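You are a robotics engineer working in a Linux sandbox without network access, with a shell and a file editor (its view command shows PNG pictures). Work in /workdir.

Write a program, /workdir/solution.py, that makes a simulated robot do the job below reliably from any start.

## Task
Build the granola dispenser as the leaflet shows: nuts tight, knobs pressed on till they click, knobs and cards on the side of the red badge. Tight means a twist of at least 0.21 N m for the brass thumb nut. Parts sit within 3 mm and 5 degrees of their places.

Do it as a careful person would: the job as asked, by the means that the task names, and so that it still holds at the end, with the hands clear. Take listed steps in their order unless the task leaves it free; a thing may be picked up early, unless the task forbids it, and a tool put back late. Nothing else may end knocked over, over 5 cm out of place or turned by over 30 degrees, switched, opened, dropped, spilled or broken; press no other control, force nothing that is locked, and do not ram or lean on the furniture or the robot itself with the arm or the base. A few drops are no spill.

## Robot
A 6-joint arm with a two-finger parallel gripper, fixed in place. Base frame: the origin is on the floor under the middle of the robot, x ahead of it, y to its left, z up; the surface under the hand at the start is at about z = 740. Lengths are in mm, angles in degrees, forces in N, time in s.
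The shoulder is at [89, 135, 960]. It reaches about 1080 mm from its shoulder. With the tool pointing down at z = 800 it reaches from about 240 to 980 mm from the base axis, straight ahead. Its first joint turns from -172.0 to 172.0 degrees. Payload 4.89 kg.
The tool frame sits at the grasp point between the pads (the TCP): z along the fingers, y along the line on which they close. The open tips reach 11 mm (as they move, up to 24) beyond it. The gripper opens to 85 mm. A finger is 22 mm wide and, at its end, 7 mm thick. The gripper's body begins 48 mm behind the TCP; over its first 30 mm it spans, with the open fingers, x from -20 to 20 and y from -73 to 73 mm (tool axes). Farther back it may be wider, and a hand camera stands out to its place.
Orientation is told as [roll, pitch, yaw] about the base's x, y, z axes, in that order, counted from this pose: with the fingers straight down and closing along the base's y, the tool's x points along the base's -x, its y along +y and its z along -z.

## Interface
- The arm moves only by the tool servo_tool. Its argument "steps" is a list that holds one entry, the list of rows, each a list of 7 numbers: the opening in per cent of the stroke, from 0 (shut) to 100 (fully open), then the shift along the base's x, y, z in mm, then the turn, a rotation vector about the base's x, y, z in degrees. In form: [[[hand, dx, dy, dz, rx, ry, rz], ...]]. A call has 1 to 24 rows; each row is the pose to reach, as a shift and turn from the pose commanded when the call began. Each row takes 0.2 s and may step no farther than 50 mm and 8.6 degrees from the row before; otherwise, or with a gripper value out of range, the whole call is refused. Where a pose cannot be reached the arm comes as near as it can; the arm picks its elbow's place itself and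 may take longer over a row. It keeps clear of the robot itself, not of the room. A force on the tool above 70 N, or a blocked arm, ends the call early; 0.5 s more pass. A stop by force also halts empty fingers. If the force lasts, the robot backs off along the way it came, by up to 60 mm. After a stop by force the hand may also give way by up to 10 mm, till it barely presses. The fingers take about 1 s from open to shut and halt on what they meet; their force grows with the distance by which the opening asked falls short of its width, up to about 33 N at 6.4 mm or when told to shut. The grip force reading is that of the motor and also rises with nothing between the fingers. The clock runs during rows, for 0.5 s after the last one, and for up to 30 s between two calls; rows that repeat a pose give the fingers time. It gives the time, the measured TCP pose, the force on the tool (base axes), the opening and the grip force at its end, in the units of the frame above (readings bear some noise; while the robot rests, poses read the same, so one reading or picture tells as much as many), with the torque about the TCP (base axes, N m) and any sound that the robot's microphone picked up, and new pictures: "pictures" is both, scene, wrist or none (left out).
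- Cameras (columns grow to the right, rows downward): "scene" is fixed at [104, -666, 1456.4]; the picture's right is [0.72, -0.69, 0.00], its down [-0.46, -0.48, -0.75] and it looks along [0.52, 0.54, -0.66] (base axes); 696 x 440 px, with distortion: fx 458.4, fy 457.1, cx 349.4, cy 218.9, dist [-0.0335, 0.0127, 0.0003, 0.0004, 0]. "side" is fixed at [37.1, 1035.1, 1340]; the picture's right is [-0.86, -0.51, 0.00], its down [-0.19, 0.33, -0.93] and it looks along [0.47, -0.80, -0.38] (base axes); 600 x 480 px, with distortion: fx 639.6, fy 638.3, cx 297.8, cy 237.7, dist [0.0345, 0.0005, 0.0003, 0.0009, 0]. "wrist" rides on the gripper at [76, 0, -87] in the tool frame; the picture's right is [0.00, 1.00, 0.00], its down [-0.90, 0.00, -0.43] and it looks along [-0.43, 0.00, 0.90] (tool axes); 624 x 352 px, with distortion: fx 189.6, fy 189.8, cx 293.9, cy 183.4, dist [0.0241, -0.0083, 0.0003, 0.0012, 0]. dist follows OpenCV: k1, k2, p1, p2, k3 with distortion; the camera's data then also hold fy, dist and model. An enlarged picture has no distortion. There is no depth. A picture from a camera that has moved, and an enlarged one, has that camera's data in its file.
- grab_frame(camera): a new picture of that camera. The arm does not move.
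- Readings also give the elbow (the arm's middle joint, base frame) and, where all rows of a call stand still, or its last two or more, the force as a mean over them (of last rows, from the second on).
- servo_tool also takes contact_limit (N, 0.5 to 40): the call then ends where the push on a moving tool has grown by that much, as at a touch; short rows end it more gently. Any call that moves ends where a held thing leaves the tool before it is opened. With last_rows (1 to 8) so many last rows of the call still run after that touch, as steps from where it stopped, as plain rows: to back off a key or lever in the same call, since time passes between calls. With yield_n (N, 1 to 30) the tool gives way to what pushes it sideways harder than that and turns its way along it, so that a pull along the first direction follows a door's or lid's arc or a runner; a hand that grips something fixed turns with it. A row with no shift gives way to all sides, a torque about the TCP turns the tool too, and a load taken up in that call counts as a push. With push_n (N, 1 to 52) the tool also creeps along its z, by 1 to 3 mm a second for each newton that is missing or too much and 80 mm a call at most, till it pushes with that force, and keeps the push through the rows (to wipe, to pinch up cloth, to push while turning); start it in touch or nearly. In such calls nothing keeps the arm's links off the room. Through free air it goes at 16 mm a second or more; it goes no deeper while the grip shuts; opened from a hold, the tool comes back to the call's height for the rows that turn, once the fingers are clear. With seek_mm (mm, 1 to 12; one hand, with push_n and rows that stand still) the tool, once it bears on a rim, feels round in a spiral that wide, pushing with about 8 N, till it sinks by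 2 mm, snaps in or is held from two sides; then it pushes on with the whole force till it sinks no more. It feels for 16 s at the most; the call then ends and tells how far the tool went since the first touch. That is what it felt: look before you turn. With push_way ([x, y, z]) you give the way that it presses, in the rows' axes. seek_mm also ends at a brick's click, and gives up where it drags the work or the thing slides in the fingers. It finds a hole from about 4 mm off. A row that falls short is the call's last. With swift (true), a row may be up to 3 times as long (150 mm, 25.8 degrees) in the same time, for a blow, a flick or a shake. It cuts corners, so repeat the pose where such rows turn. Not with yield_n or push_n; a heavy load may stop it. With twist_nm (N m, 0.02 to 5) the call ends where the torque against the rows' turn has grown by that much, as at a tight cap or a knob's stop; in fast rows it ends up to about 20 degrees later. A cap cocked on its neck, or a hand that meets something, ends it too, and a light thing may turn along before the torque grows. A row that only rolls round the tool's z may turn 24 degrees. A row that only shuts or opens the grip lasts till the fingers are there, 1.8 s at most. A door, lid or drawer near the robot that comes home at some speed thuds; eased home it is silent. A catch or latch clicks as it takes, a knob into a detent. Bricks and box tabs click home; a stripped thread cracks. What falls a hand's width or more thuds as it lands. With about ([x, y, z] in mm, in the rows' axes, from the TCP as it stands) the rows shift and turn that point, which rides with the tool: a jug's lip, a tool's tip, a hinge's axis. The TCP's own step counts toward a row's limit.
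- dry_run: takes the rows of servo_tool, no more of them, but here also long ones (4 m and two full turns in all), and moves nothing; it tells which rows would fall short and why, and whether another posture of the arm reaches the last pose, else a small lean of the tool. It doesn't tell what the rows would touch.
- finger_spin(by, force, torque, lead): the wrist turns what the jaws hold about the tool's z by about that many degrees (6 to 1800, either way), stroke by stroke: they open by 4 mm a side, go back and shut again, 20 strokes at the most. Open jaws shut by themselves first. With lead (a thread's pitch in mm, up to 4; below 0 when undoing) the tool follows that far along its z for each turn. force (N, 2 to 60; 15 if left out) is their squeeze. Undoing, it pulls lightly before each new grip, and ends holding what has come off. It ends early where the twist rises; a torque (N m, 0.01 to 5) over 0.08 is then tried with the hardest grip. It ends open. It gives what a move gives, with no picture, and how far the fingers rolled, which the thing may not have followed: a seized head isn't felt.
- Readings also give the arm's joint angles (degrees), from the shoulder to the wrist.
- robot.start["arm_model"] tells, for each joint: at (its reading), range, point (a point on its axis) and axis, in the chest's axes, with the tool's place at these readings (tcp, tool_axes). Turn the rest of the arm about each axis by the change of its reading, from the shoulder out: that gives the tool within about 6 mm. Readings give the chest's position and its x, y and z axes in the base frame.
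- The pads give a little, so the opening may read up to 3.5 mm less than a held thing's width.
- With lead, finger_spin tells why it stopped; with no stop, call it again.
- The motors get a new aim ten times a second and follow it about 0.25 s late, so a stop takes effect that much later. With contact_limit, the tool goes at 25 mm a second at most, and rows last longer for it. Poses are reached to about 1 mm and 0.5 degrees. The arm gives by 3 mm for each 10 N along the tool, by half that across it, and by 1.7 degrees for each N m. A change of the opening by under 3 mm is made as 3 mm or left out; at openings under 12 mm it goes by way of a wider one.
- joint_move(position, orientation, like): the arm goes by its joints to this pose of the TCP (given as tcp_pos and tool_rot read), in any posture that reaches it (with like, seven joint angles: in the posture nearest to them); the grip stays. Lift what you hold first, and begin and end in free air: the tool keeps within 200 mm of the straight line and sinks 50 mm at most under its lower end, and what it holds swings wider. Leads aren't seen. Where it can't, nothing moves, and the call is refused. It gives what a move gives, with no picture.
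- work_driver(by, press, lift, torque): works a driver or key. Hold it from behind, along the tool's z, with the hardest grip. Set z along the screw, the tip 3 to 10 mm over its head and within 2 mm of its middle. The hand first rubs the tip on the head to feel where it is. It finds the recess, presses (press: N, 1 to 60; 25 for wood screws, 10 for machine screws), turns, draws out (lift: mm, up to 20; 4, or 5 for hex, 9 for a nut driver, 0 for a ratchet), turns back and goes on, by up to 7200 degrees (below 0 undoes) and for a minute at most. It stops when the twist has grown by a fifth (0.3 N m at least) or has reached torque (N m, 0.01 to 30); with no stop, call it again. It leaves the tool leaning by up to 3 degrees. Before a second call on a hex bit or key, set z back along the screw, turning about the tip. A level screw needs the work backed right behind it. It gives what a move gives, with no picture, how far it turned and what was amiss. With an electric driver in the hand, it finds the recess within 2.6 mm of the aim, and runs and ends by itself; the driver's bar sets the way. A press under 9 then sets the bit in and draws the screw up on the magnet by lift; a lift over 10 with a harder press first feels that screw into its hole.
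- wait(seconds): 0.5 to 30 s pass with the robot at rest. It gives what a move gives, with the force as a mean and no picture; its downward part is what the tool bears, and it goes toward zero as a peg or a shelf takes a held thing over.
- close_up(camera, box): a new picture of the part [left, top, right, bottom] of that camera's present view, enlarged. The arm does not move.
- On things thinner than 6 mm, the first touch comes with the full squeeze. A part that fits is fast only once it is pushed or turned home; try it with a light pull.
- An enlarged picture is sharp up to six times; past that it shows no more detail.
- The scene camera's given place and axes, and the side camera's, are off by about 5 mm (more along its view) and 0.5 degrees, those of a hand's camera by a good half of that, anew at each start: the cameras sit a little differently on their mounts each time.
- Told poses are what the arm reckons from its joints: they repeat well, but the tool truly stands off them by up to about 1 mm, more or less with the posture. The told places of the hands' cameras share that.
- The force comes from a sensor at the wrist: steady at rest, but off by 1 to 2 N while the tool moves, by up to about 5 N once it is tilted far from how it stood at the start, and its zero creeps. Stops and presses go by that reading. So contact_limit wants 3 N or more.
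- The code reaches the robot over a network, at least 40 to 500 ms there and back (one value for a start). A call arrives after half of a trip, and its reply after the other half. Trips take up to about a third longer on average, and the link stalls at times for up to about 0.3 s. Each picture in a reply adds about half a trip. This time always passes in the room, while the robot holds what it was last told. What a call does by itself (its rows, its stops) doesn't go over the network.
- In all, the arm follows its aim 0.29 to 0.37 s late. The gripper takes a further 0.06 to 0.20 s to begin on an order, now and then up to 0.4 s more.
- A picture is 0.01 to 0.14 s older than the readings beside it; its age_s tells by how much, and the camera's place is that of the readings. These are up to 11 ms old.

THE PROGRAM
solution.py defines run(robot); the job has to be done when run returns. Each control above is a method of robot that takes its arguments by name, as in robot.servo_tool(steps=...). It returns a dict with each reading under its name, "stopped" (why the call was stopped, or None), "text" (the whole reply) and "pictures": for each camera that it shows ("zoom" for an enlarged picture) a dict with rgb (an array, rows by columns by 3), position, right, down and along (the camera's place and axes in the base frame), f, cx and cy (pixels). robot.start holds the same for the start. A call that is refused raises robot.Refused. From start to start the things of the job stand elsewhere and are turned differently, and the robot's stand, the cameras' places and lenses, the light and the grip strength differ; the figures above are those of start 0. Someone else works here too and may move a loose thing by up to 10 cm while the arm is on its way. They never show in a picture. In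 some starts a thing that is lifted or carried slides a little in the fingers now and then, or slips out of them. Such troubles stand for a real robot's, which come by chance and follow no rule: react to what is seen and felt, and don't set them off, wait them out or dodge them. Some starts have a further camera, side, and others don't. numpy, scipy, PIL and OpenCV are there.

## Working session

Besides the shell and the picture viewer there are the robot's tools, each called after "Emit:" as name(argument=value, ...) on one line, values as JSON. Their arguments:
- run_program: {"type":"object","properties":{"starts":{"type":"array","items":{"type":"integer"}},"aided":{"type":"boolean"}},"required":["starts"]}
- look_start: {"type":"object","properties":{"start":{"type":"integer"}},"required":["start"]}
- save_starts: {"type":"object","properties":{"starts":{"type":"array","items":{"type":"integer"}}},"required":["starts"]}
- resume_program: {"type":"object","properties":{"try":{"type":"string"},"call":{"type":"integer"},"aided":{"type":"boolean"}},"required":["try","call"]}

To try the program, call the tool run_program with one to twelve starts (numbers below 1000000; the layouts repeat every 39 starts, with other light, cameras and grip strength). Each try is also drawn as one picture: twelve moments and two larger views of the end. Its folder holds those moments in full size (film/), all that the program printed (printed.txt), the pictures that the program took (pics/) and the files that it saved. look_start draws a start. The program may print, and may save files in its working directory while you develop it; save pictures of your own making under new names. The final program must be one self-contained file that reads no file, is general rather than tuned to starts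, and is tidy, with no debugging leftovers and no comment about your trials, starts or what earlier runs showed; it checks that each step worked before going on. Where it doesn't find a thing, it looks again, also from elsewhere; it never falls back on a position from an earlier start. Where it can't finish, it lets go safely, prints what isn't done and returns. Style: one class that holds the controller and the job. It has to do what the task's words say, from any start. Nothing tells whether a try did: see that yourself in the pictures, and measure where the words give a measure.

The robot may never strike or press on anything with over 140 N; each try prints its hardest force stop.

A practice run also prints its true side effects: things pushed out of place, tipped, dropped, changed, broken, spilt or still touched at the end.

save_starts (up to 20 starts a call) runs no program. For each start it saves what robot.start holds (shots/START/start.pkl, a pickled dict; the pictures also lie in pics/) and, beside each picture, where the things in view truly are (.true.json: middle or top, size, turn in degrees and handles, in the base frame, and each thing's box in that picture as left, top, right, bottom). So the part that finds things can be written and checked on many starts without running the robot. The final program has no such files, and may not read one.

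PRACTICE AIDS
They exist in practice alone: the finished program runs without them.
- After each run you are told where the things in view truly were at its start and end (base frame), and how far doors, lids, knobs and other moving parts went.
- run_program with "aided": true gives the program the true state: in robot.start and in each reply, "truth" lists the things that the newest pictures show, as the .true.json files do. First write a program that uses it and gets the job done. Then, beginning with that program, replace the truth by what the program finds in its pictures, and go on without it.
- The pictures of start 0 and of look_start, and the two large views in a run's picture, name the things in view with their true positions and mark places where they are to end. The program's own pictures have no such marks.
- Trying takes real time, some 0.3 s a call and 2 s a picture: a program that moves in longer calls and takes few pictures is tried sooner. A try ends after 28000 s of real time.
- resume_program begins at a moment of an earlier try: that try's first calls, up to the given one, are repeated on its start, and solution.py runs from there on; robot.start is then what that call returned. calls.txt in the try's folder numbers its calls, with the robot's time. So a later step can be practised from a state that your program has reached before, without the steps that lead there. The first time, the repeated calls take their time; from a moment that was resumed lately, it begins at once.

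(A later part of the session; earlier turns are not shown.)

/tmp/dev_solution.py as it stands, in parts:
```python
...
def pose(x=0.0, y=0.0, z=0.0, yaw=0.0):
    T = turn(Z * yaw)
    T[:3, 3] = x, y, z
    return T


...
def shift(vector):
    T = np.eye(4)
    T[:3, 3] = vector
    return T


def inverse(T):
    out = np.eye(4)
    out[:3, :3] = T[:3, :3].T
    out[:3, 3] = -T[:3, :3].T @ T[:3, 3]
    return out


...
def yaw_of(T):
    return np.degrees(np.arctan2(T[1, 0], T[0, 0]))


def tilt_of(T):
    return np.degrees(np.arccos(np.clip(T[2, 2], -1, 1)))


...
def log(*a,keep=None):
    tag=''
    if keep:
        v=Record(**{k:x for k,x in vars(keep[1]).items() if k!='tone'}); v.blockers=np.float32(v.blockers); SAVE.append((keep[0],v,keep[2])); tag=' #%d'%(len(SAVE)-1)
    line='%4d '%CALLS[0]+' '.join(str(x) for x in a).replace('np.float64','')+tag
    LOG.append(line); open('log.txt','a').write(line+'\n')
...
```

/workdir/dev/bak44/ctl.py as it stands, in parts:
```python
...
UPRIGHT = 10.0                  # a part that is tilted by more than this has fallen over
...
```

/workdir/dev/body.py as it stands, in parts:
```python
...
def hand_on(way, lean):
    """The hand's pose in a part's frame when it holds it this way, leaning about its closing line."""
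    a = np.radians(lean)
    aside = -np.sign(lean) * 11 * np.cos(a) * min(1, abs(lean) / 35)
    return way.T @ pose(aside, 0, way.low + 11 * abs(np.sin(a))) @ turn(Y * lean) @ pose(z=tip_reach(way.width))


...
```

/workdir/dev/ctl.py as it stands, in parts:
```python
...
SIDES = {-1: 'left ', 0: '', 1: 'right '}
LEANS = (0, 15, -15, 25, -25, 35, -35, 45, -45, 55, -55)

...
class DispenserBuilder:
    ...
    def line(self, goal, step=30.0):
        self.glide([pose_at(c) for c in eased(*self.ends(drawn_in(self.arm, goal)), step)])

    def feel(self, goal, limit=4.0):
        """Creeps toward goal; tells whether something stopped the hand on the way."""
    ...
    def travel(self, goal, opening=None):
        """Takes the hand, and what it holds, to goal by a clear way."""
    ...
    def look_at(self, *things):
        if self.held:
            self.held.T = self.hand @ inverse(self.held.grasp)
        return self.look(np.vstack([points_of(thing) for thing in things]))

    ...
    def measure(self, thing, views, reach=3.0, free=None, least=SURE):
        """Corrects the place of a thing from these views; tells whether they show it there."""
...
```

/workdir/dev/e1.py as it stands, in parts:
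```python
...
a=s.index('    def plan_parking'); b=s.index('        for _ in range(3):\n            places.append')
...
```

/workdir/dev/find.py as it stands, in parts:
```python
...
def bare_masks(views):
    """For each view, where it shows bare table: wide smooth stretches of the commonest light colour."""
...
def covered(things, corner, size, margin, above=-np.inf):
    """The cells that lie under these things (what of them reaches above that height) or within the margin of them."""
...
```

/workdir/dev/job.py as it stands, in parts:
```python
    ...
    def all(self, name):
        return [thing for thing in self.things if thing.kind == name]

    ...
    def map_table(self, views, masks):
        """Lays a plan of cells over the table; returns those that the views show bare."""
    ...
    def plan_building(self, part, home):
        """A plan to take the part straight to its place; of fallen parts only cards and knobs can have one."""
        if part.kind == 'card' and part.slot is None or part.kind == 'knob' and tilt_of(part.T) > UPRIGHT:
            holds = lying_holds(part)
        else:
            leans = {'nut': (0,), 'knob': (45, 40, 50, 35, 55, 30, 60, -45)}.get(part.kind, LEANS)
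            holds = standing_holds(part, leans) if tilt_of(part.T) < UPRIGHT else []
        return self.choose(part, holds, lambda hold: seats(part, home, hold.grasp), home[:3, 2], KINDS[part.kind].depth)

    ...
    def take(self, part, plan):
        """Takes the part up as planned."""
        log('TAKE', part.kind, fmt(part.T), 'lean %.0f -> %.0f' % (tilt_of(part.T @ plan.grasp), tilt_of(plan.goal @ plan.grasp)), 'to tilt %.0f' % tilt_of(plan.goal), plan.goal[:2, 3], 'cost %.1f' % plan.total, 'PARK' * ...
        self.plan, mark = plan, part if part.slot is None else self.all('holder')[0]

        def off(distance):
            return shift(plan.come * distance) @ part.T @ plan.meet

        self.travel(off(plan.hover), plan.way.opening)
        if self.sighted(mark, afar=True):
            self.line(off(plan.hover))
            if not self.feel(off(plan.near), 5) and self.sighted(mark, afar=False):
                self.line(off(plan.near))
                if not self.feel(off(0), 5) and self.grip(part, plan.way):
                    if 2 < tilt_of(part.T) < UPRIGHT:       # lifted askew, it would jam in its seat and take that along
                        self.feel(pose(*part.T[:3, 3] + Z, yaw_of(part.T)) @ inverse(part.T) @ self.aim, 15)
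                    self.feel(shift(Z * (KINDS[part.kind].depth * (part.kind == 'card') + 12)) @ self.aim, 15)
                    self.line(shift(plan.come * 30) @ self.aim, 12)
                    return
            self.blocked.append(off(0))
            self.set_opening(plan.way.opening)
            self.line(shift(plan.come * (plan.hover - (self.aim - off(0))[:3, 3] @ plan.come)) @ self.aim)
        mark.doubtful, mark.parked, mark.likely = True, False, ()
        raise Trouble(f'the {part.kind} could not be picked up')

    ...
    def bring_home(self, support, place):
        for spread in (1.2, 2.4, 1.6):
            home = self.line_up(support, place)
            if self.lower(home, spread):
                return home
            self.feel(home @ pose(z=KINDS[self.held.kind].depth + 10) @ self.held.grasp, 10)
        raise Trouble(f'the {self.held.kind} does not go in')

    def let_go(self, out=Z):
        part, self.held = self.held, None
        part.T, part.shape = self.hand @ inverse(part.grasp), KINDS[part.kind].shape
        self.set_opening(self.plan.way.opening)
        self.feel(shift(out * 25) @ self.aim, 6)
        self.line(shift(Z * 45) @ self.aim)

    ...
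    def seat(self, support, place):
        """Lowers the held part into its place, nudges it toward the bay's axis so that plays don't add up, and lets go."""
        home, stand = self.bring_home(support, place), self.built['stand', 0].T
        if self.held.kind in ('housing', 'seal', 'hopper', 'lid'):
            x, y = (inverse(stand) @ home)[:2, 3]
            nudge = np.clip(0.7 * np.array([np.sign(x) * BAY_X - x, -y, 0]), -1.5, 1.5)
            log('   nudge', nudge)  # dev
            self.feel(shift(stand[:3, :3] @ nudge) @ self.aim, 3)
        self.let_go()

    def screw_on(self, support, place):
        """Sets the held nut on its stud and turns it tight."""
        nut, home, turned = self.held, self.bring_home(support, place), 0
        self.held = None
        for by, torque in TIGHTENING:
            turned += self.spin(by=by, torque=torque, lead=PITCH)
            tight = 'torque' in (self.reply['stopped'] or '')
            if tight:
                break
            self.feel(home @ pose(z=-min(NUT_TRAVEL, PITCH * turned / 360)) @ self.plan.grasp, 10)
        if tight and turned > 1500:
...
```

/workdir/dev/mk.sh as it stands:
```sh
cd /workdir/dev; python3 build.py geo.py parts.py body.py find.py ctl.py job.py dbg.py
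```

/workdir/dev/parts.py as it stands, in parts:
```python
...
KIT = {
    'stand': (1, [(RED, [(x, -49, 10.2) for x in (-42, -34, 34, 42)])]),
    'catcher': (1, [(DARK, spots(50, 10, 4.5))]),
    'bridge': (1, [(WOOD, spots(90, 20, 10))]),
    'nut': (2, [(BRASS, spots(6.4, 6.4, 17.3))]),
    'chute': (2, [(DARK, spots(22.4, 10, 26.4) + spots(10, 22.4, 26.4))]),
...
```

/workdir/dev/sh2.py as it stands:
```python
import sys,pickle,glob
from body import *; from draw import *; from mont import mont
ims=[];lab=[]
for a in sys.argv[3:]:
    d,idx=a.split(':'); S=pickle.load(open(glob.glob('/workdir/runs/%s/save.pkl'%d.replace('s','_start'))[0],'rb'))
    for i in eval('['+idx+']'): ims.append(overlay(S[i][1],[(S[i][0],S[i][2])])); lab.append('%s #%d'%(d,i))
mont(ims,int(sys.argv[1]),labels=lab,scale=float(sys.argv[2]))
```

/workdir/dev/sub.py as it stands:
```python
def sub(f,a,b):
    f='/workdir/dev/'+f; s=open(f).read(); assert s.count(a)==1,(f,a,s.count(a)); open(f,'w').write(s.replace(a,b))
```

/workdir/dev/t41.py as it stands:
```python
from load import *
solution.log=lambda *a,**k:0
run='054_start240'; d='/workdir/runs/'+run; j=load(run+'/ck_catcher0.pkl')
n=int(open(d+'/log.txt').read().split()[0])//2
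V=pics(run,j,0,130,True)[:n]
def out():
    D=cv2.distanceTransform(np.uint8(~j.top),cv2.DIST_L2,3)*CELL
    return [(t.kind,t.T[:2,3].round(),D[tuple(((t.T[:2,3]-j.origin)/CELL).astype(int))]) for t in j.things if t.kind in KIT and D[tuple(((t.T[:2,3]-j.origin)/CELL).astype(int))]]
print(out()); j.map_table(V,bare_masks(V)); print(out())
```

Emit:
resume_program(try="055_start250", call=448)

```text
start 250: the program ran to its end; ended at 2220 s after 514 calls; force stops 0; side effects: none; picture: runs/056_start250/film.png
truly, at the start (base frame, mm): crumb catcher middle [661.0, -71.0, 748.0], turned -86.0 degrees; wooden bridge middle [778.0, -31.0, 745.0], turned -91.0 degrees; dispenser chute middle [807.0, 157.0, 758.0], turned 168.0 degrees; wheel housing middle [696.0, 226.0, 770.0], turned -37.0 degrees; hopper seal middle [791.0, 350.0, 747.0], turned -97.0 degrees; clear hopper middle [956.0, 158.0, 792.0], turned -82.0 degrees; hopper lid middle [929.0, 309.0, 754.0], turned -7.0 degrees; paddle wheel middle [679.0, 123.0, 759.0], turned -91.0 degrees; orange granola card middle [662.0, -458.0, 771.0], turned -91.0 degrees; dispenser chute middle [772.0, -237.0, 758.0], turned -80.0 degrees; wheel housing middle [810.0, -424.0, 770.0], turned 169.0 degrees; hopper seal middle [876.0, -581.0, 747.0], turned -173.0 degrees; clear hopper middle [903.0, -297.0, 792.0], turned -178.0 degrees; hopper lid middle [1031.0, -415.0, 754.0], turned 144.0 degrees; paddle wheel middle [677.0, -268.0, 759.0], turned -90.0 degrees; teal muesli card middle [706.0, -459.0, 771.0], turned -91.0 degrees
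truly, at the end (base frame, mm): crumb catcher middle [895.0, -51.0, 759.0], turned -89.0 degrees; wooden bridge middle [896.0, -50.0, 843.0], turned -90.0 degrees; dispenser chute middle [896.0, 2.0, 844.0], turned 90.0 degrees; wheel housing middle [896.0, 2.0, 885.0], turned -90.0 degrees; hopper seal middle [896.0, 2.0, 917.0], turned -90.0 degrees; clear hopper middle [892.0, 3.0, 964.0], turned -90.0 degrees; hopper lid middle [895.0, 3.0, 1023.0], turned 0.0 degrees; paddle wheel middle [886.0, 2.0, 888.0], turned -91.0 degrees; orange granola card middle [847.0, 4.0, 1014.0], turned -91.0 degrees; dispenser chute middle [896.0, -103.0, 844.0], turned -180.0 degrees; wheel housing middle [895.0, -103.0, 885.0], turned 90.0 degrees; hopper seal middle [895.0, -103.0, 917.0], turned -90.0 degrees; clear hopper middle [892.0, -103.0, 964.0], turned -90.0 degrees; hopper lid middle [896.0, -104.0, 1023.0], turned 180.0 degrees; paddle wheel middle [885.0, -103.0, 888.0], turned -91.0 degrees; teal muesli card middle [847.0, -102.0, 1014.0], turned -91.0 degrees
While fitting the seal: the seal does not go in.
While fitting the lid: the lid does not go in.
The dispenser is built.
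```

```bash
cd /workdir/dev && rm RESUME; L=../runs/056_start250/log.txt; awk '/TAKE seal/{c++} c>=1' $L | grep -v "in hand\|stop touch" | cut -c1-110 | head -48 | sed 's/  */ /g'
```

```text
 474 TAKE seal [ 893.64 -104.18 913.86] r[ 9.94 -0.44 178.48] lean 6 -> 0 to tilt 0 [ 895.47 -103.41] cost 
 476 measure seal moved [-0.38 0.69 -0. ] r[ 0. 0. -0.12] 0.82 #2
 479 measure seal moved [-0.04 -0.56 0. ] r[ 0. -0. -0.01] 0.83 #3
 482 stop stopped in row 1: the held thing left the tool; the commanded pose is now the measured one [-0.6 
 483 grip 50.8 3.2 [-0.3 -0.4 0.3]
 484 measure seal moved [-0.44 -0.13 0. ] r[-0. -0. -0.31] 0.71 #4
 484 grasp off plan [ 0.09 0.46 -0.87] r[-0.29 0.13 0.38]
 494 short [ 0.01 -0.02 2.55] [-0.8 0.08 0.4 ]
 497 short [ 0.78 -0.3 2.56] [-0.09 -0.2 0.7 ]
 500 short [0.18 1.08 2.55] [-0.81 0.28 1. ]
 503 short [-0.61 0.66 2.85] [-0.51 0.19 0.7 ]
 506 short [-1.39 -0.06 2.65] [-0.59 -0.22 0.8 ]
 509 short [-1.07 -0.76 2.35] [ 0.01 -0.2 1.3 ]
 512 short [ 0.25 -1.17 2.46] [ 0. -0.1 1. ]
 521 short [-0.41 0.3 3.63] [-0.8 -0.12 0.7 ]
 524 short [ 1.7 -0.04 3.93] [-0.11 0.5 0.4 ]
 527 short [0.8 1.77 3.53] [-0.81 0.18 -0.2 ]
 530 short [-0.92 2.27 3.53] [-0.59 -0.32 0.8 ]
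 533 short [-1.96 0.14 3.53] [-0.81 0.28 1.3 ]
 536 short [-2.04 -2.07 3.53] [0.09 0.3 0.7 ]
 539 short [ 0.76 -1.85 3.83] [-0.6 -0.12 -0.1 ]
 548 short [ 0.13 -0.09 5.38] [-0.81 0.38 0.9 ]
 551 short [ 1.46 -0.47 5.62] [-0.33 1.09 1.3 ]
 554 short [1.18 1.58 5.79] [-0.5 -0.01 1.1 ]
 557 short [-1.2 1.01 5.69] [-0.69 -0.32 0.5 ]
 560 short [-1.28 0.01 5.49] [ 0. -0.1 1. ]
 563 short [-0.77 -0.73 5.83] [-0.19 -0.41 1. ]
 566 short [ 0.65 -1.09 5.73] [0.09 0.4 0.9 ]
 568 TROUBLE the seal does not go in
 580 measure nut moved [0.05 0.26 0. ] r[0. 0. 0.] 0.77 #22
 582 measure nut moved [ 0.13 -0.42 0. ] r[0. 0. 0.] 0.76 #23
 582 studs apart 230.42895863165725
 588 measure housing moved [-0.81 0.47 0. ] r[ 0. 0. -0.04] 0.53 #24
 588 TAKE seal [722.86 230.1 740.83] r[ -0. -0. -179.87] lean 0 -> 0 to tilt 0 [ 894.85 -103.24] cost 
 591 measure seal moved [-0.15 -0.02 0. ] r[ 0. 0. -0.01] 0.87 #25
 594 measure seal moved [-0.31 -0.16 0. ] r[ 0. 0. -0.04] 0.86 #26
 597 grip 49.5 3.8 [-0.1 -0.7 2. ]
 598 measure seal moved [0.11 0.62 0. ] r[ 0. 0. -0.6] 0.84 #27
 598 grasp off plan [0.79 0.45 0.9 ] r[-0.26 0.14 0.44]
 608 short [-0.17 -0.36 1.1 ] [0.29 0.41 0.8 ]
 608 nudge [0.56 0.07 0. ]
 613 measure seal moved [0.54 0.97 0. ] r[ 0. 0. -0.23] 0.83 #33
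 613 checkpoint hopper -1
 613 TAKE hopper [959.24 156.95 740.83] r[ 0. 0. -82.5] lean 15 -> 15 to tilt 0 [896.11 1.63] cost 7.7 
 616 measure hopper moved [-0.09 1.08 0. ] r[ 0. 0. -0.28] 0.5 #34
 619 measure hopper moved [0.36 0.23 0. ] r[ 0. 0. -0.12] 0.49 #35
 622 grip 2.8 21.3 [-0.1 -0.7 0.3]
 623 measure hopper moved [0.74 0.04 0. ] r[ 0. -0. -0.7] 0.42 #36
```

```bash
cd /workdir/dev; L=../runs/056_start250/log.txt; awk '/checkpoint lid/{c++} c>=1' $L | grep -v "stop touch\|sighting" | cut -c1-130 | sed 's/  */ /g' | awk '/TAKE/{c++} {print}' | head -75
```

```text
 725 checkpoint lid -1
 731 measure hopper moved [-0.25 0.19 0. ] r[0. 0. 0.07] 0.4 #82
 731 TAKE lid [928.87 307.6 740.83] r[ 0. 0. 82.39] lean 15 -> 15 to tilt 0 [895.3 1.81] cost 8.1 width 23.8 t 1796.6
 733 measure lid moved [ 1.27 -0.66 0. ] r[ 0. 0. -0.08] 0.9 #83
 736 measure lid moved [-0.45 -0.28 0. ] r[0. 0. 0.05] 0.79 #84
 739 grip 24.0 25.6 [-0.4 -1.6 0.5]
 740 measure lid moved [-0.57 -0.23 0. ] r[-0. 0. -0.06] 0.69 #85
 740 grasp off plan [-0.38 0.52 0.72] r[-0.26 0.07 0.15]
 740 in hand [-0.59 0.11 0.78] r[0. 0.03 0.06] 0.84 #86
 745 in hand [ 0. -0. 0.] r[0. 0. 0.] 0.81 #87
 745 in hand [ 0.17 -0.01 -0.19] r[ 0. 0.01 -0.01] 0.81 #88
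 748 in hand [ 0. -0.01 -0. ] r[0. 0. 0.] 0.77 #89
 748 in hand [-0.2 -0.04 0.12] r[ 0. -0.05 -0.17] 0.79 #90
 750 short [-0.07 -0.43 0.9 ] [0.1 0. 1.2]
 750 nudge [0.63 0.13 0. ]
 755 measure lid moved [0.08 0.26 0. ] r[ 0. 0. -0.7] 0.68 #91
 755 checkpoint lid 1
 761 measure hopper moved [ 0.67 -2.34 0. ] r[ 0. 0. -0.41] 0.44 #92
 761 TAKE lid [1029.85 -416.83 740.83] r[ 0. 0. 53.87] lean 45 -> 45 to tilt 0 [ 895.25 -102.86] cost 25.3 width 23.8 t 185
 763 measure lid moved [ 1.46 -0.07 0. ] r[0. 0. 0.15] 0.67 #93
 766 measure lid moved [-0.21 -1.77 0. ] r[ 0. 0. -0.5] 0.54 #94
 769 grip 24.0 25.8 [-0.9 -2.5 0.2]
 770 measure lid moved [-1.13 -0.35 0. ] r[0. 0. 0.39] 0.59 #95
 770 grasp off plan [0.11 1.29 0.34] r[-0.43 0.08 -0.2 ]
 770 in hand [-2.06 1.1 0.86] r[ 0. 0.14 -0.04] 0.75 #96
 775 in hand [ 0. -0.13 0. ] r[0. 0. 0.] 0.59 #97
 775 in hand [ 0.85 -0.14 -0.26] r[-0. -0.18 -0.08] 0.62 #98
 775 in hand [ 0.83 -0. -0.26] r[-0. -0.16 0. ] 0.61 #99
 775 in hand [ 0.02 -0.15 0.01] r[ 0. -0.02 -0.08] 0.62 #100
 775 in hand [ 0.64 -0. -0.28] r[-0. -0. 0.03] 0.61 #101
 775 in hand [ 0.22 -0.15 0.02] r[-0. -0.18 -0.11] 0.62 #102
 778 in hand [0. 0. 0.] r[0. 0. 0.] 0.61 #103
 778 in hand [-1.5 0.11 0.15] r[-0. 0.1 0.11] 0.59 #104
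 778 in hand [-4.53 -0. 0.36] r[ 0. 0.14 -0. ] 0.6 #105
 778 in hand [-0.42 0.28 0.05] r[ 0. 0.14 -0.22] 0.62 #106
 778 in hand [-0.99 0. 0.13] r[ 0. 0. -0.03] 0.58 #107
 778 in hand [-0.51 0.12 0.02] r[0. 0.13 0.1 ] 0.59 #108
 780 short [-0.13 0.3 6.37] [-0. 0.1 -0.2]
 783 short [1.09 0.14 5.27] [-0.09 -0.4 1.5 ]
 786 short [0.46 0.96 5.08] [-0.09 -0.2 1.3 ]
 789 short [-1.01 1.37 5.37] [-0.69 -0.32 1.4 ]
 792 short [-1.01 0.21 4.98] [ 0.03 -0.8 1. ]
 795 short [-0.68 -0.84 5.09] [ 0.12 -0.6 1.1 ]
 798 short [ 0.6 -0.93 5.12] [ 0.43 -0.79 1.7 ]
 802 in hand [ 0. -0. 0.] r[0. 0. 0.] 0.18 #109
 802 in hand [-2.71 -0.68 2.07] r[-0.01 -2.75 -0.57] 0.4 #110
 802 in hand [ 2.83 0. -0.58] r[0. 4.78 0. ] 0.58 #111
 802 in hand [-0.4 0.49 0.01] r[ 0. 0.2 -0.12] 0.61 #112
 802 in hand [ 9.69 -0.18 -0.34] r[ 0. -0. -2.57] 0.35 #113
 802 in hand [-7.02 0.39 0.61] r[0.02 4.94 2.37] 0.6 #114
 805 in hand [ 0. -0.53 0. ] r[0. 0. 0.] 0.44 #115
 805 in hand [-3.38 0.1 0.34] r[-0. -0.09 0.89] 0.54 #116
 805 in hand [-19.6 0. 5.21] r[ 0. 20.29 0. ] 0.4 #117
 805 in hand [0.47 1.63 0.09] r[-0. 0.35 3.07] 0.4 #118
 805 in hand [-3.69 -0.01 0.34] r[0. 0. 0.49] 0.53 #119
 805 in hand [ 0.26 0.17 -0. ] r[-0. -0.07 0.35] 0.54 #120
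 807 short [-0.76 0.07 7.59] [0.09 0.3 0.5 ]
 810 short [ 1.26 -0.52 7.41] [ 0.7 -0.08 0.9 ]
 813 short [0.93 1.77 6.41] [-0.72 0.47 0.5 ]
 816 short [-0.94 2. 5.01] [-0.5 -0.02 0.9 ]
 819 short [-1.98 0.78 4.91] [-0.19 -0.21 1.4 ]
 822 short [-1.61 -1.17 4.73] [-0.02 0.5 0.9 ]
 825 short [ 0.51 -1.6 4.63] [ 0.21 -0.29 1.4 ]
 829 in hand [-0. -0.16 0. ] r[0. 0. 0.] 0.24 #121
 829 in hand [-1.02 -1. 1.1 ] r[ 0. -0.35 -2.33] 0.35 #122
 829 in hand [1.45 0. 0.03] r[-0. 4.32 0. ] 0.68 #123
 829 in hand [ 0.07 0.18 -0.01] r[ 0. 0. -0.27] 0.69 #124
 832 in hand [ 0. -1.02 -0. ] r[0. 0. 0.] 0.46 #125
 832 in hand [-0.83 -0.3 0.21] r[-0. 0.21 -0.75] 0.5 #126
 832 in hand [11.67 0. -8.87] r[-0. 9.03 -0. ] 0.53 #127
 832 in hand [-0.33 -0.93 -0.01] r[ 0. 0.05 -1.27] 0.55 #128
 832 in hand [-2.22 -4.86 10.98] r[ 0. -0. 11.42] 0.48 #129
 832 in hand [-3.96 -0.13 -0.3 ] r[ 0.02 0.81 -5.04] 0.53 #130
 834 short [-0.32 -0.73 7.3 ] [0.6 0.02 0.4 ]
 837 short [1.17 0.02 5.2 ] [-0.69 -0.42 1.4 ]
```

```bash
cd /workdir/dev && cat > e5.py <<'EOF'
from sub import sub
sub('job.py','''                    if 2 < tilt_of(part.T) < UPRIGHT:       # lifted askew, it would jam in its seat and take that along
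                        self.feel(pose(*part.T[:3, 3] + Z, yaw_of(part.T)) @ inverse(part.T) @ self.aim, 15)
''','')
sub('job.py','''        home, stand = self.bring_home(support, place), self.built['stand', 0].T
        if self.held.kind in ('housing', 'seal', 'hopper', 'lid'):''','''        name, home, stand = self.held.kind, self.bring_home(support, place), self.built['stand', 0].T
        if name in ('housing', 'seal', 'hopper', 'lid'):''')
sub('job.py','''            self.feel(shift(stand[:3, :3] @ nudge) @ self.aim, 3)
        self.let_go()
''','''            self.feel(shift(stand[:3, :3] @ nudge) @ self.aim, 3)
        self.let_go()
        if name == 'seal':
            self.press_down(home)

    def press_down(self, home):
        """Presses the seal home with the finger tips; it is too soft to be pushed hard by its sides."""
        tips = home @ pose(z=10) @ hand_on(self.plan.way, 0)
        self.travel(shift(Z * 15) @ tips, 44)
        self.feel(shift(Z * -7) @ tips, 12)
        log('   pressed', (self.hand - tips)[:3, 3], self.force)  # dev
        self.line(shift(Z * 60) @ tips)
''')
sub('job.py','''.get(part.kind, LEANS)''','''.get(part.kind, LEANS + STEEP_LEANS * part.parked)''')
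sub('ctl.py','''LEANS = (0, 15, -15, 25, -25, 35, -35, 45, -45, 55, -55)''','''LEANS = (0, 15, -15, 25, -25, 35, -35)
STEEP_LEANS = (45, -45, 55, -55)    # less exact, and so only for a part that has been brought nearer already''')
EOF
python3 e5.py && sh mk.sh && grep -n "parked" body.py | head -3; echo 055_start250/ck_tr448.pkl > RESUME; cat > EXP.py <<'EOF'
seal=[t for t in j.all('seal') if t.doubtful][0]
home=j.plan.goal
j.press_down(home)
seal.T=home.copy()
log(j.measure(seal,[j.look_at(seal)]))
EOF
grep "TAKE lid" ../runs/056_start250/log.txt | cut -c1-120
```

```text
 731 TAKE lid [928.87 307.6  740.83] r[ 0.    0.   82.39] lean 15 -> 15 to tilt 0 [895.3    1.81] cost 8.1  width 23.8 t
 761 TAKE lid [1029.85 -416.83  740.83] r[ 0.    0.   53.87] lean 45 -> 45 to tilt 0 [ 895.25 -102.86] cost 25.3  width 
 895 TAKE lid [773.68 246.66 740.83] r[ 0.    0.   87.61] lean 0 -> 0 to tilt 0 [ 892.89 -103.45] cost 4.6  width 23.8 t
```

Emit:
resume_program(try="055_start250", call=448)

```text
start 250: the program ran to its end; ended at 1272 s after 4 calls; force stops 0; side effects: none; picture: runs/057_start250/film.png
truly, at the start (base frame, mm): crumb catcher middle [661.0, -71.0, 748.0], turned -86.0 degrees; wooden bridge middle [778.0, -31.0, 745.0], turned -91.0 degrees; dispenser chute middle [807.0, 157.0, 758.0], turned 168.0 degrees; wheel housing middle [696.0, 226.0, 770.0], turned -37.0 degrees; hopper seal middle [791.0, 350.0, 747.0], turned -97.0 degrees; clear hopper middle [956.0, 158.0, 792.0], turned -82.0 degrees; hopper lid middle [929.0, 309.0, 754.0], turned -7.0 degrees; paddle wheel middle [679.0, 123.0, 759.0], turned -91.0 degrees; orange granola card middle [662.0, -458.0, 771.0], turned -91.0 degrees; dispenser chute middle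 [772.0, -237.0, 758.0], turned -80.0 degrees; wheel housing middle [810.0, -424.0, 770.0], turned 169.0 degrees; hopper seal middle [876.0, -581.0, 747.0], turned -173.0 degrees; clear hopper middle [903.0, -297.0, 792.0], turned -178.0 degrees; hopper lid middle [1031.0, -415.0, 754.0], turned 144.0 degrees; paddle wheel middle [677.0, -268.0, 759.0], turned -90.0 degrees; teal muesli card middle [706.0, -459.0, 771.0], turned -91.0 degrees
truly, at the end (base frame, mm): crumb catcher middle [895.0, -51.0, 759.0], turned -89.0 degrees; wooden bridge middle [896.0, -50.0, 843.0], turned -90.0 degrees; dispenser chute middle [896.0, 2.0, 844.0], turned 90.0 degrees; wheel housing middle [895.0, 2.0, 885.0], turned -91.0 degrees; hopper seal middle [895.0, 2.0, 917.0], turned -91.0 degrees; clear hopper middle [956.0, 158.0, 792.0], turned -82.0 degrees; hopper lid middle [929.0, 309.0, 754.0], turned -7.0 degrees; paddle wheel middle [886.0, 3.0, 888.0], turned -91.0 degrees; orange granola card middle [662.0, -458.0, 771.0], turned -91.0 degrees; dispenser chute middle [895.0, -102.0, 844.0], turned 180.0 degrees; wheel housing middle [895.0, -103.0, 885.0], turned 89.0 degrees; hopper seal middle [895.0, -103.0, 918.0], turned -91.0 degrees; clear hopper middle [903.0, -297.0, 792.0], turned -178.0 degrees; hopper lid middle [1031.0, -415.0, 754.0], turned 144.0 degrees; paddle wheel middle [886.0, -103.0, 888.0], turned -91.0 degrees; teal muesli card middle [706.0, -459.0, 771.0], turned -91.0 degrees
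```

```bash
cd /workdir/dev && cat ../runs/057_start250/log.txt | cut -c1-140; grep -n "parked" geo.py parts.py body.py find.py | head -3; python3 sh2.py 1 0.7 057s250:0
```

```text
 450    stop touch [-0.2  0.4  2. ]
 450    pressed [-0.61  0.38  1.  ] [-0.2  0.4  2. ]
 452    measure seal moved [-2.08 -0.16  0.  ] r[ 0.    0.   -0.65] 0.82 #0
 452 True
parts.py:161:    state = dict(colour=SKINS.get(name), built=False, doubtful=False, parked=False, likely=(), slot=None, side=0)
```

View /tmp/a.png

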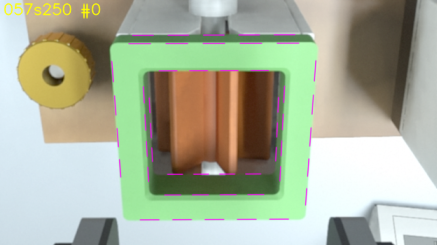

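```bash
cd /workdir/dev && cat > e5.py <<'EOF'
from sub import sub
sub('job.py','''        """Presses the seal home with the finger tips; it is too soft to be pushed hard by its sides."""
        tips = home @ pose(z=10) @ hand_on(self.plan.way, 0)
''','''        """Presses the seal home, with the finger tips on the two walls that its soft grip may have left standing high."""
        tips = max((home @ pose(z=10, yaw=yaw) @ hand_on(self.plan.way, 0) for yaw in (90, -90)),
                   key=lambda hand: hand[:3, 0] @ pose(yaw=self.heading)[:3, 0])
''')
sub('job.py','''shift(Z * -7) @ tips, 12)''','''shift(Z * -8) @ tips, 14)''')
EOF
python3 e5.py && sh mk.sh
```

```text
(no output)
```

Emit:
resume_program(try="055_start250", call=448)

```text
start 250: the program ran to its end; ended at 1275 s after 4 calls; force stops 0; side effects: none; picture: runs/058_start250/film.png
truly, at the start (base frame, mm): crumb catcher middle [661.0, -71.0, 748.0], turned -86.0 degrees; wooden bridge middle [778.0, -31.0, 745.0], turned -91.0 degrees; dispenser chute middle [807.0, 157.0, 758.0], turned 168.0 degrees; wheel housing middle [696.0, 226.0, 770.0], turned -37.0 degrees; hopper seal middle [791.0, 350.0, 747.0], turned -97.0 degrees; clear hopper middle [956.0, 158.0, 792.0], turned -82.0 degrees; hopper lid middle [929.0, 309.0, 754.0], turned -7.0 degrees; paddle wheel middle [679.0, 123.0, 759.0], turned -91.0 degrees; orange granola card middle [662.0, -458.0, 771.0], turned -91.0 degrees; dispenser chute middle [772.0, -237.0, 758.0], turned -80.0 degrees; wheel housing middle [810.0, -424.0, 770.0], turned 169.0 degrees; hopper seal middle [876.0, -581.0, 747.0], turned -173.0 degrees; clear hopper middle [903.0, -297.0, 792.0], turned -178.0 degrees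; hopper lid middle [1031.0, -415.0, 754.0], turned 144.0 degrees; paddle wheel middle [677.0, -268.0, 759.0], turned -90.0 degrees; teal muesli card middle [706.0, -459.0, 771.0], turned -91.0 degrees
truly, at the end (base frame, mm): crumb catcher middle [895.0, -51.0, 759.0], turned -89.0 degrees; wooden bridge middle [896.0, -50.0, 843.0], turned -90.0 degrees; dispenser chute middle [896.0, 2.0, 844.0], turned 90.0 degrees; wheel housing middle [895.0, 2.0, 885.0], turned -91.0 degrees; hopper seal middle [895.0, 2.0, 917.0], turned -91.0 degrees; clear hopper middle [956.0, 158.0, 792.0], turned -82.0 degrees; hopper lid middle [929.0, 309.0, 754.0], turned -7.0 degrees; paddle wheel middle [886.0, 3.0, 888.0], turned -91.0 degrees; orange granola card middle [662.0, -458.0, 771.0], turned -91.0 degrees; dispenser chute middle [895.0, -102.0, 844.0], turned 180.0 degrees; wheel housing middle [895.0, -103.0, 885.0], turned 89.0 degrees; hopper seal middle [895.0, -103.0, 918.0], turned -91.0 degrees; clear hopper middle [903.0, -297.0, 792.0], turned -178.0 degrees; hopper lid middle [1031.0, -415.0, 754.0], turned 144.0 degrees; paddle wheel middle [886.0, -103.0, 888.0], turned -91.0 degrees; teal muesli card middle [706.0, -459.0, 771.0], turned -91.0 degrees
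```

```bash
cd /workdir/dev && cat ../runs/058_start250/log.txt | cut -c1-140; cut -c1-200 ../runs/058_start250/trace.txt; rm -f RESUME; mv EXP.py EXP_press.py
```

```text
 450    stop touch [-0.5 -0.8  2.1]
 450    pressed [-0.31  0.28  0.9 ] [-0.5 -0.8  2.1]
 452    measure seal moved [-2.32  1.41  0.  ] r[ 0.    0.   -0.81] 0.83 #0
 452 True
449 servo_tool {} 23x[ 51.77   4.72   1.85 -48.63  35.58  34.5  -84.3 ] -> [895.5, -102.3, 962.1] [-0.1, -0.3, -90.7] F[-0.2, -0.6, 0.5] M[0.06, -0.04, -0.01] w44.0  []
450 servo_tool {'contact_limit': 14} 11x[ 51.77   0.05  -0.02 -23.02   0.07  -0.03   0.01] -> [895.4, -102.1, 947.9] [0.2, 0.0, -90.7] F[-0.5, -0.8, 2.1] M[0.03, -0.08, -0.01] w44.5 stopped in row 11:
451 servo_tool {} 5x[51.77  0.02 -0.01 59.1   0.03 -0.01  0.  ] -> [895.0, -101.8, 1006.5] [0.2, 0.0, -90.7] F[0.0, -0.1, 0.5] M[-0.03, 0.0, -0.03] w44.0  []
```

```bash
cd /workdir/dev && cat >> t41.py <<'EOF'
bare=j.map_table(V,bare_masks(V))
img=np.zeros(j.top.shape+(3,),np.uint8); img[j.top]=(90,0,0); img[bare,1:]=160
img[covered([t for t in j.things if t.kind in KIT],j.corner,j.top.shape,0),2]=255
cv2.imwrite('/tmp/a.png',img[::-1,::-1])
EOF
python3 t41.py; grep -n "self.top" job.py ctl.py | cut -c1-170
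```

```text
[]
[('nut', array([499., 286.]), np.float32(2.3875))]
job.py:23:        self.origin, self.top = cells[i, j, :2], top[i:i + long, j:j + wide]
job.py:33:        found = detect(views, {name: count for name, (count, _) in KIT.items()}, self.corner, grown(self.top, 15))
job.py:39:        found += find_leaflet(bare | ~self.top | covered(found, self.corner, self.top.shape, 4), self.corner, stand.T[:3, 3])
job.py:40:        found += strangers(views, masks, ~(grown(~self.top, 25) | bare | covered(found, self.corner, self.top.shape, 18)), self.corner)
job.py:108:        low, high = (np.clip((centre[:2] + side * radius - self.origin) / CELL, 0, self.top.shape).astype(int) for side in (-1, 1))
job.py:110:        table = (grown(self.top, 15) & ~covered(self.all('easel'), self.corner, self.top.shape, 0))[low[0]:high[0], low[1]:high[1]]
job.py:218:        cells, size = plan_points(self.corner, self.top.shape), abs(part_balls(part.kind)[:, :2]).max()
job.py:219:        free = np.pad(self.top & ~covered(self.others(part), self.corner, self.top.shape, 0), 1)
job.py:226:        cells, places = plan_points(self.corner, self.top.shape), []
ctl.py:46:        self.held = self.origin = self.top = self.plan = None
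```

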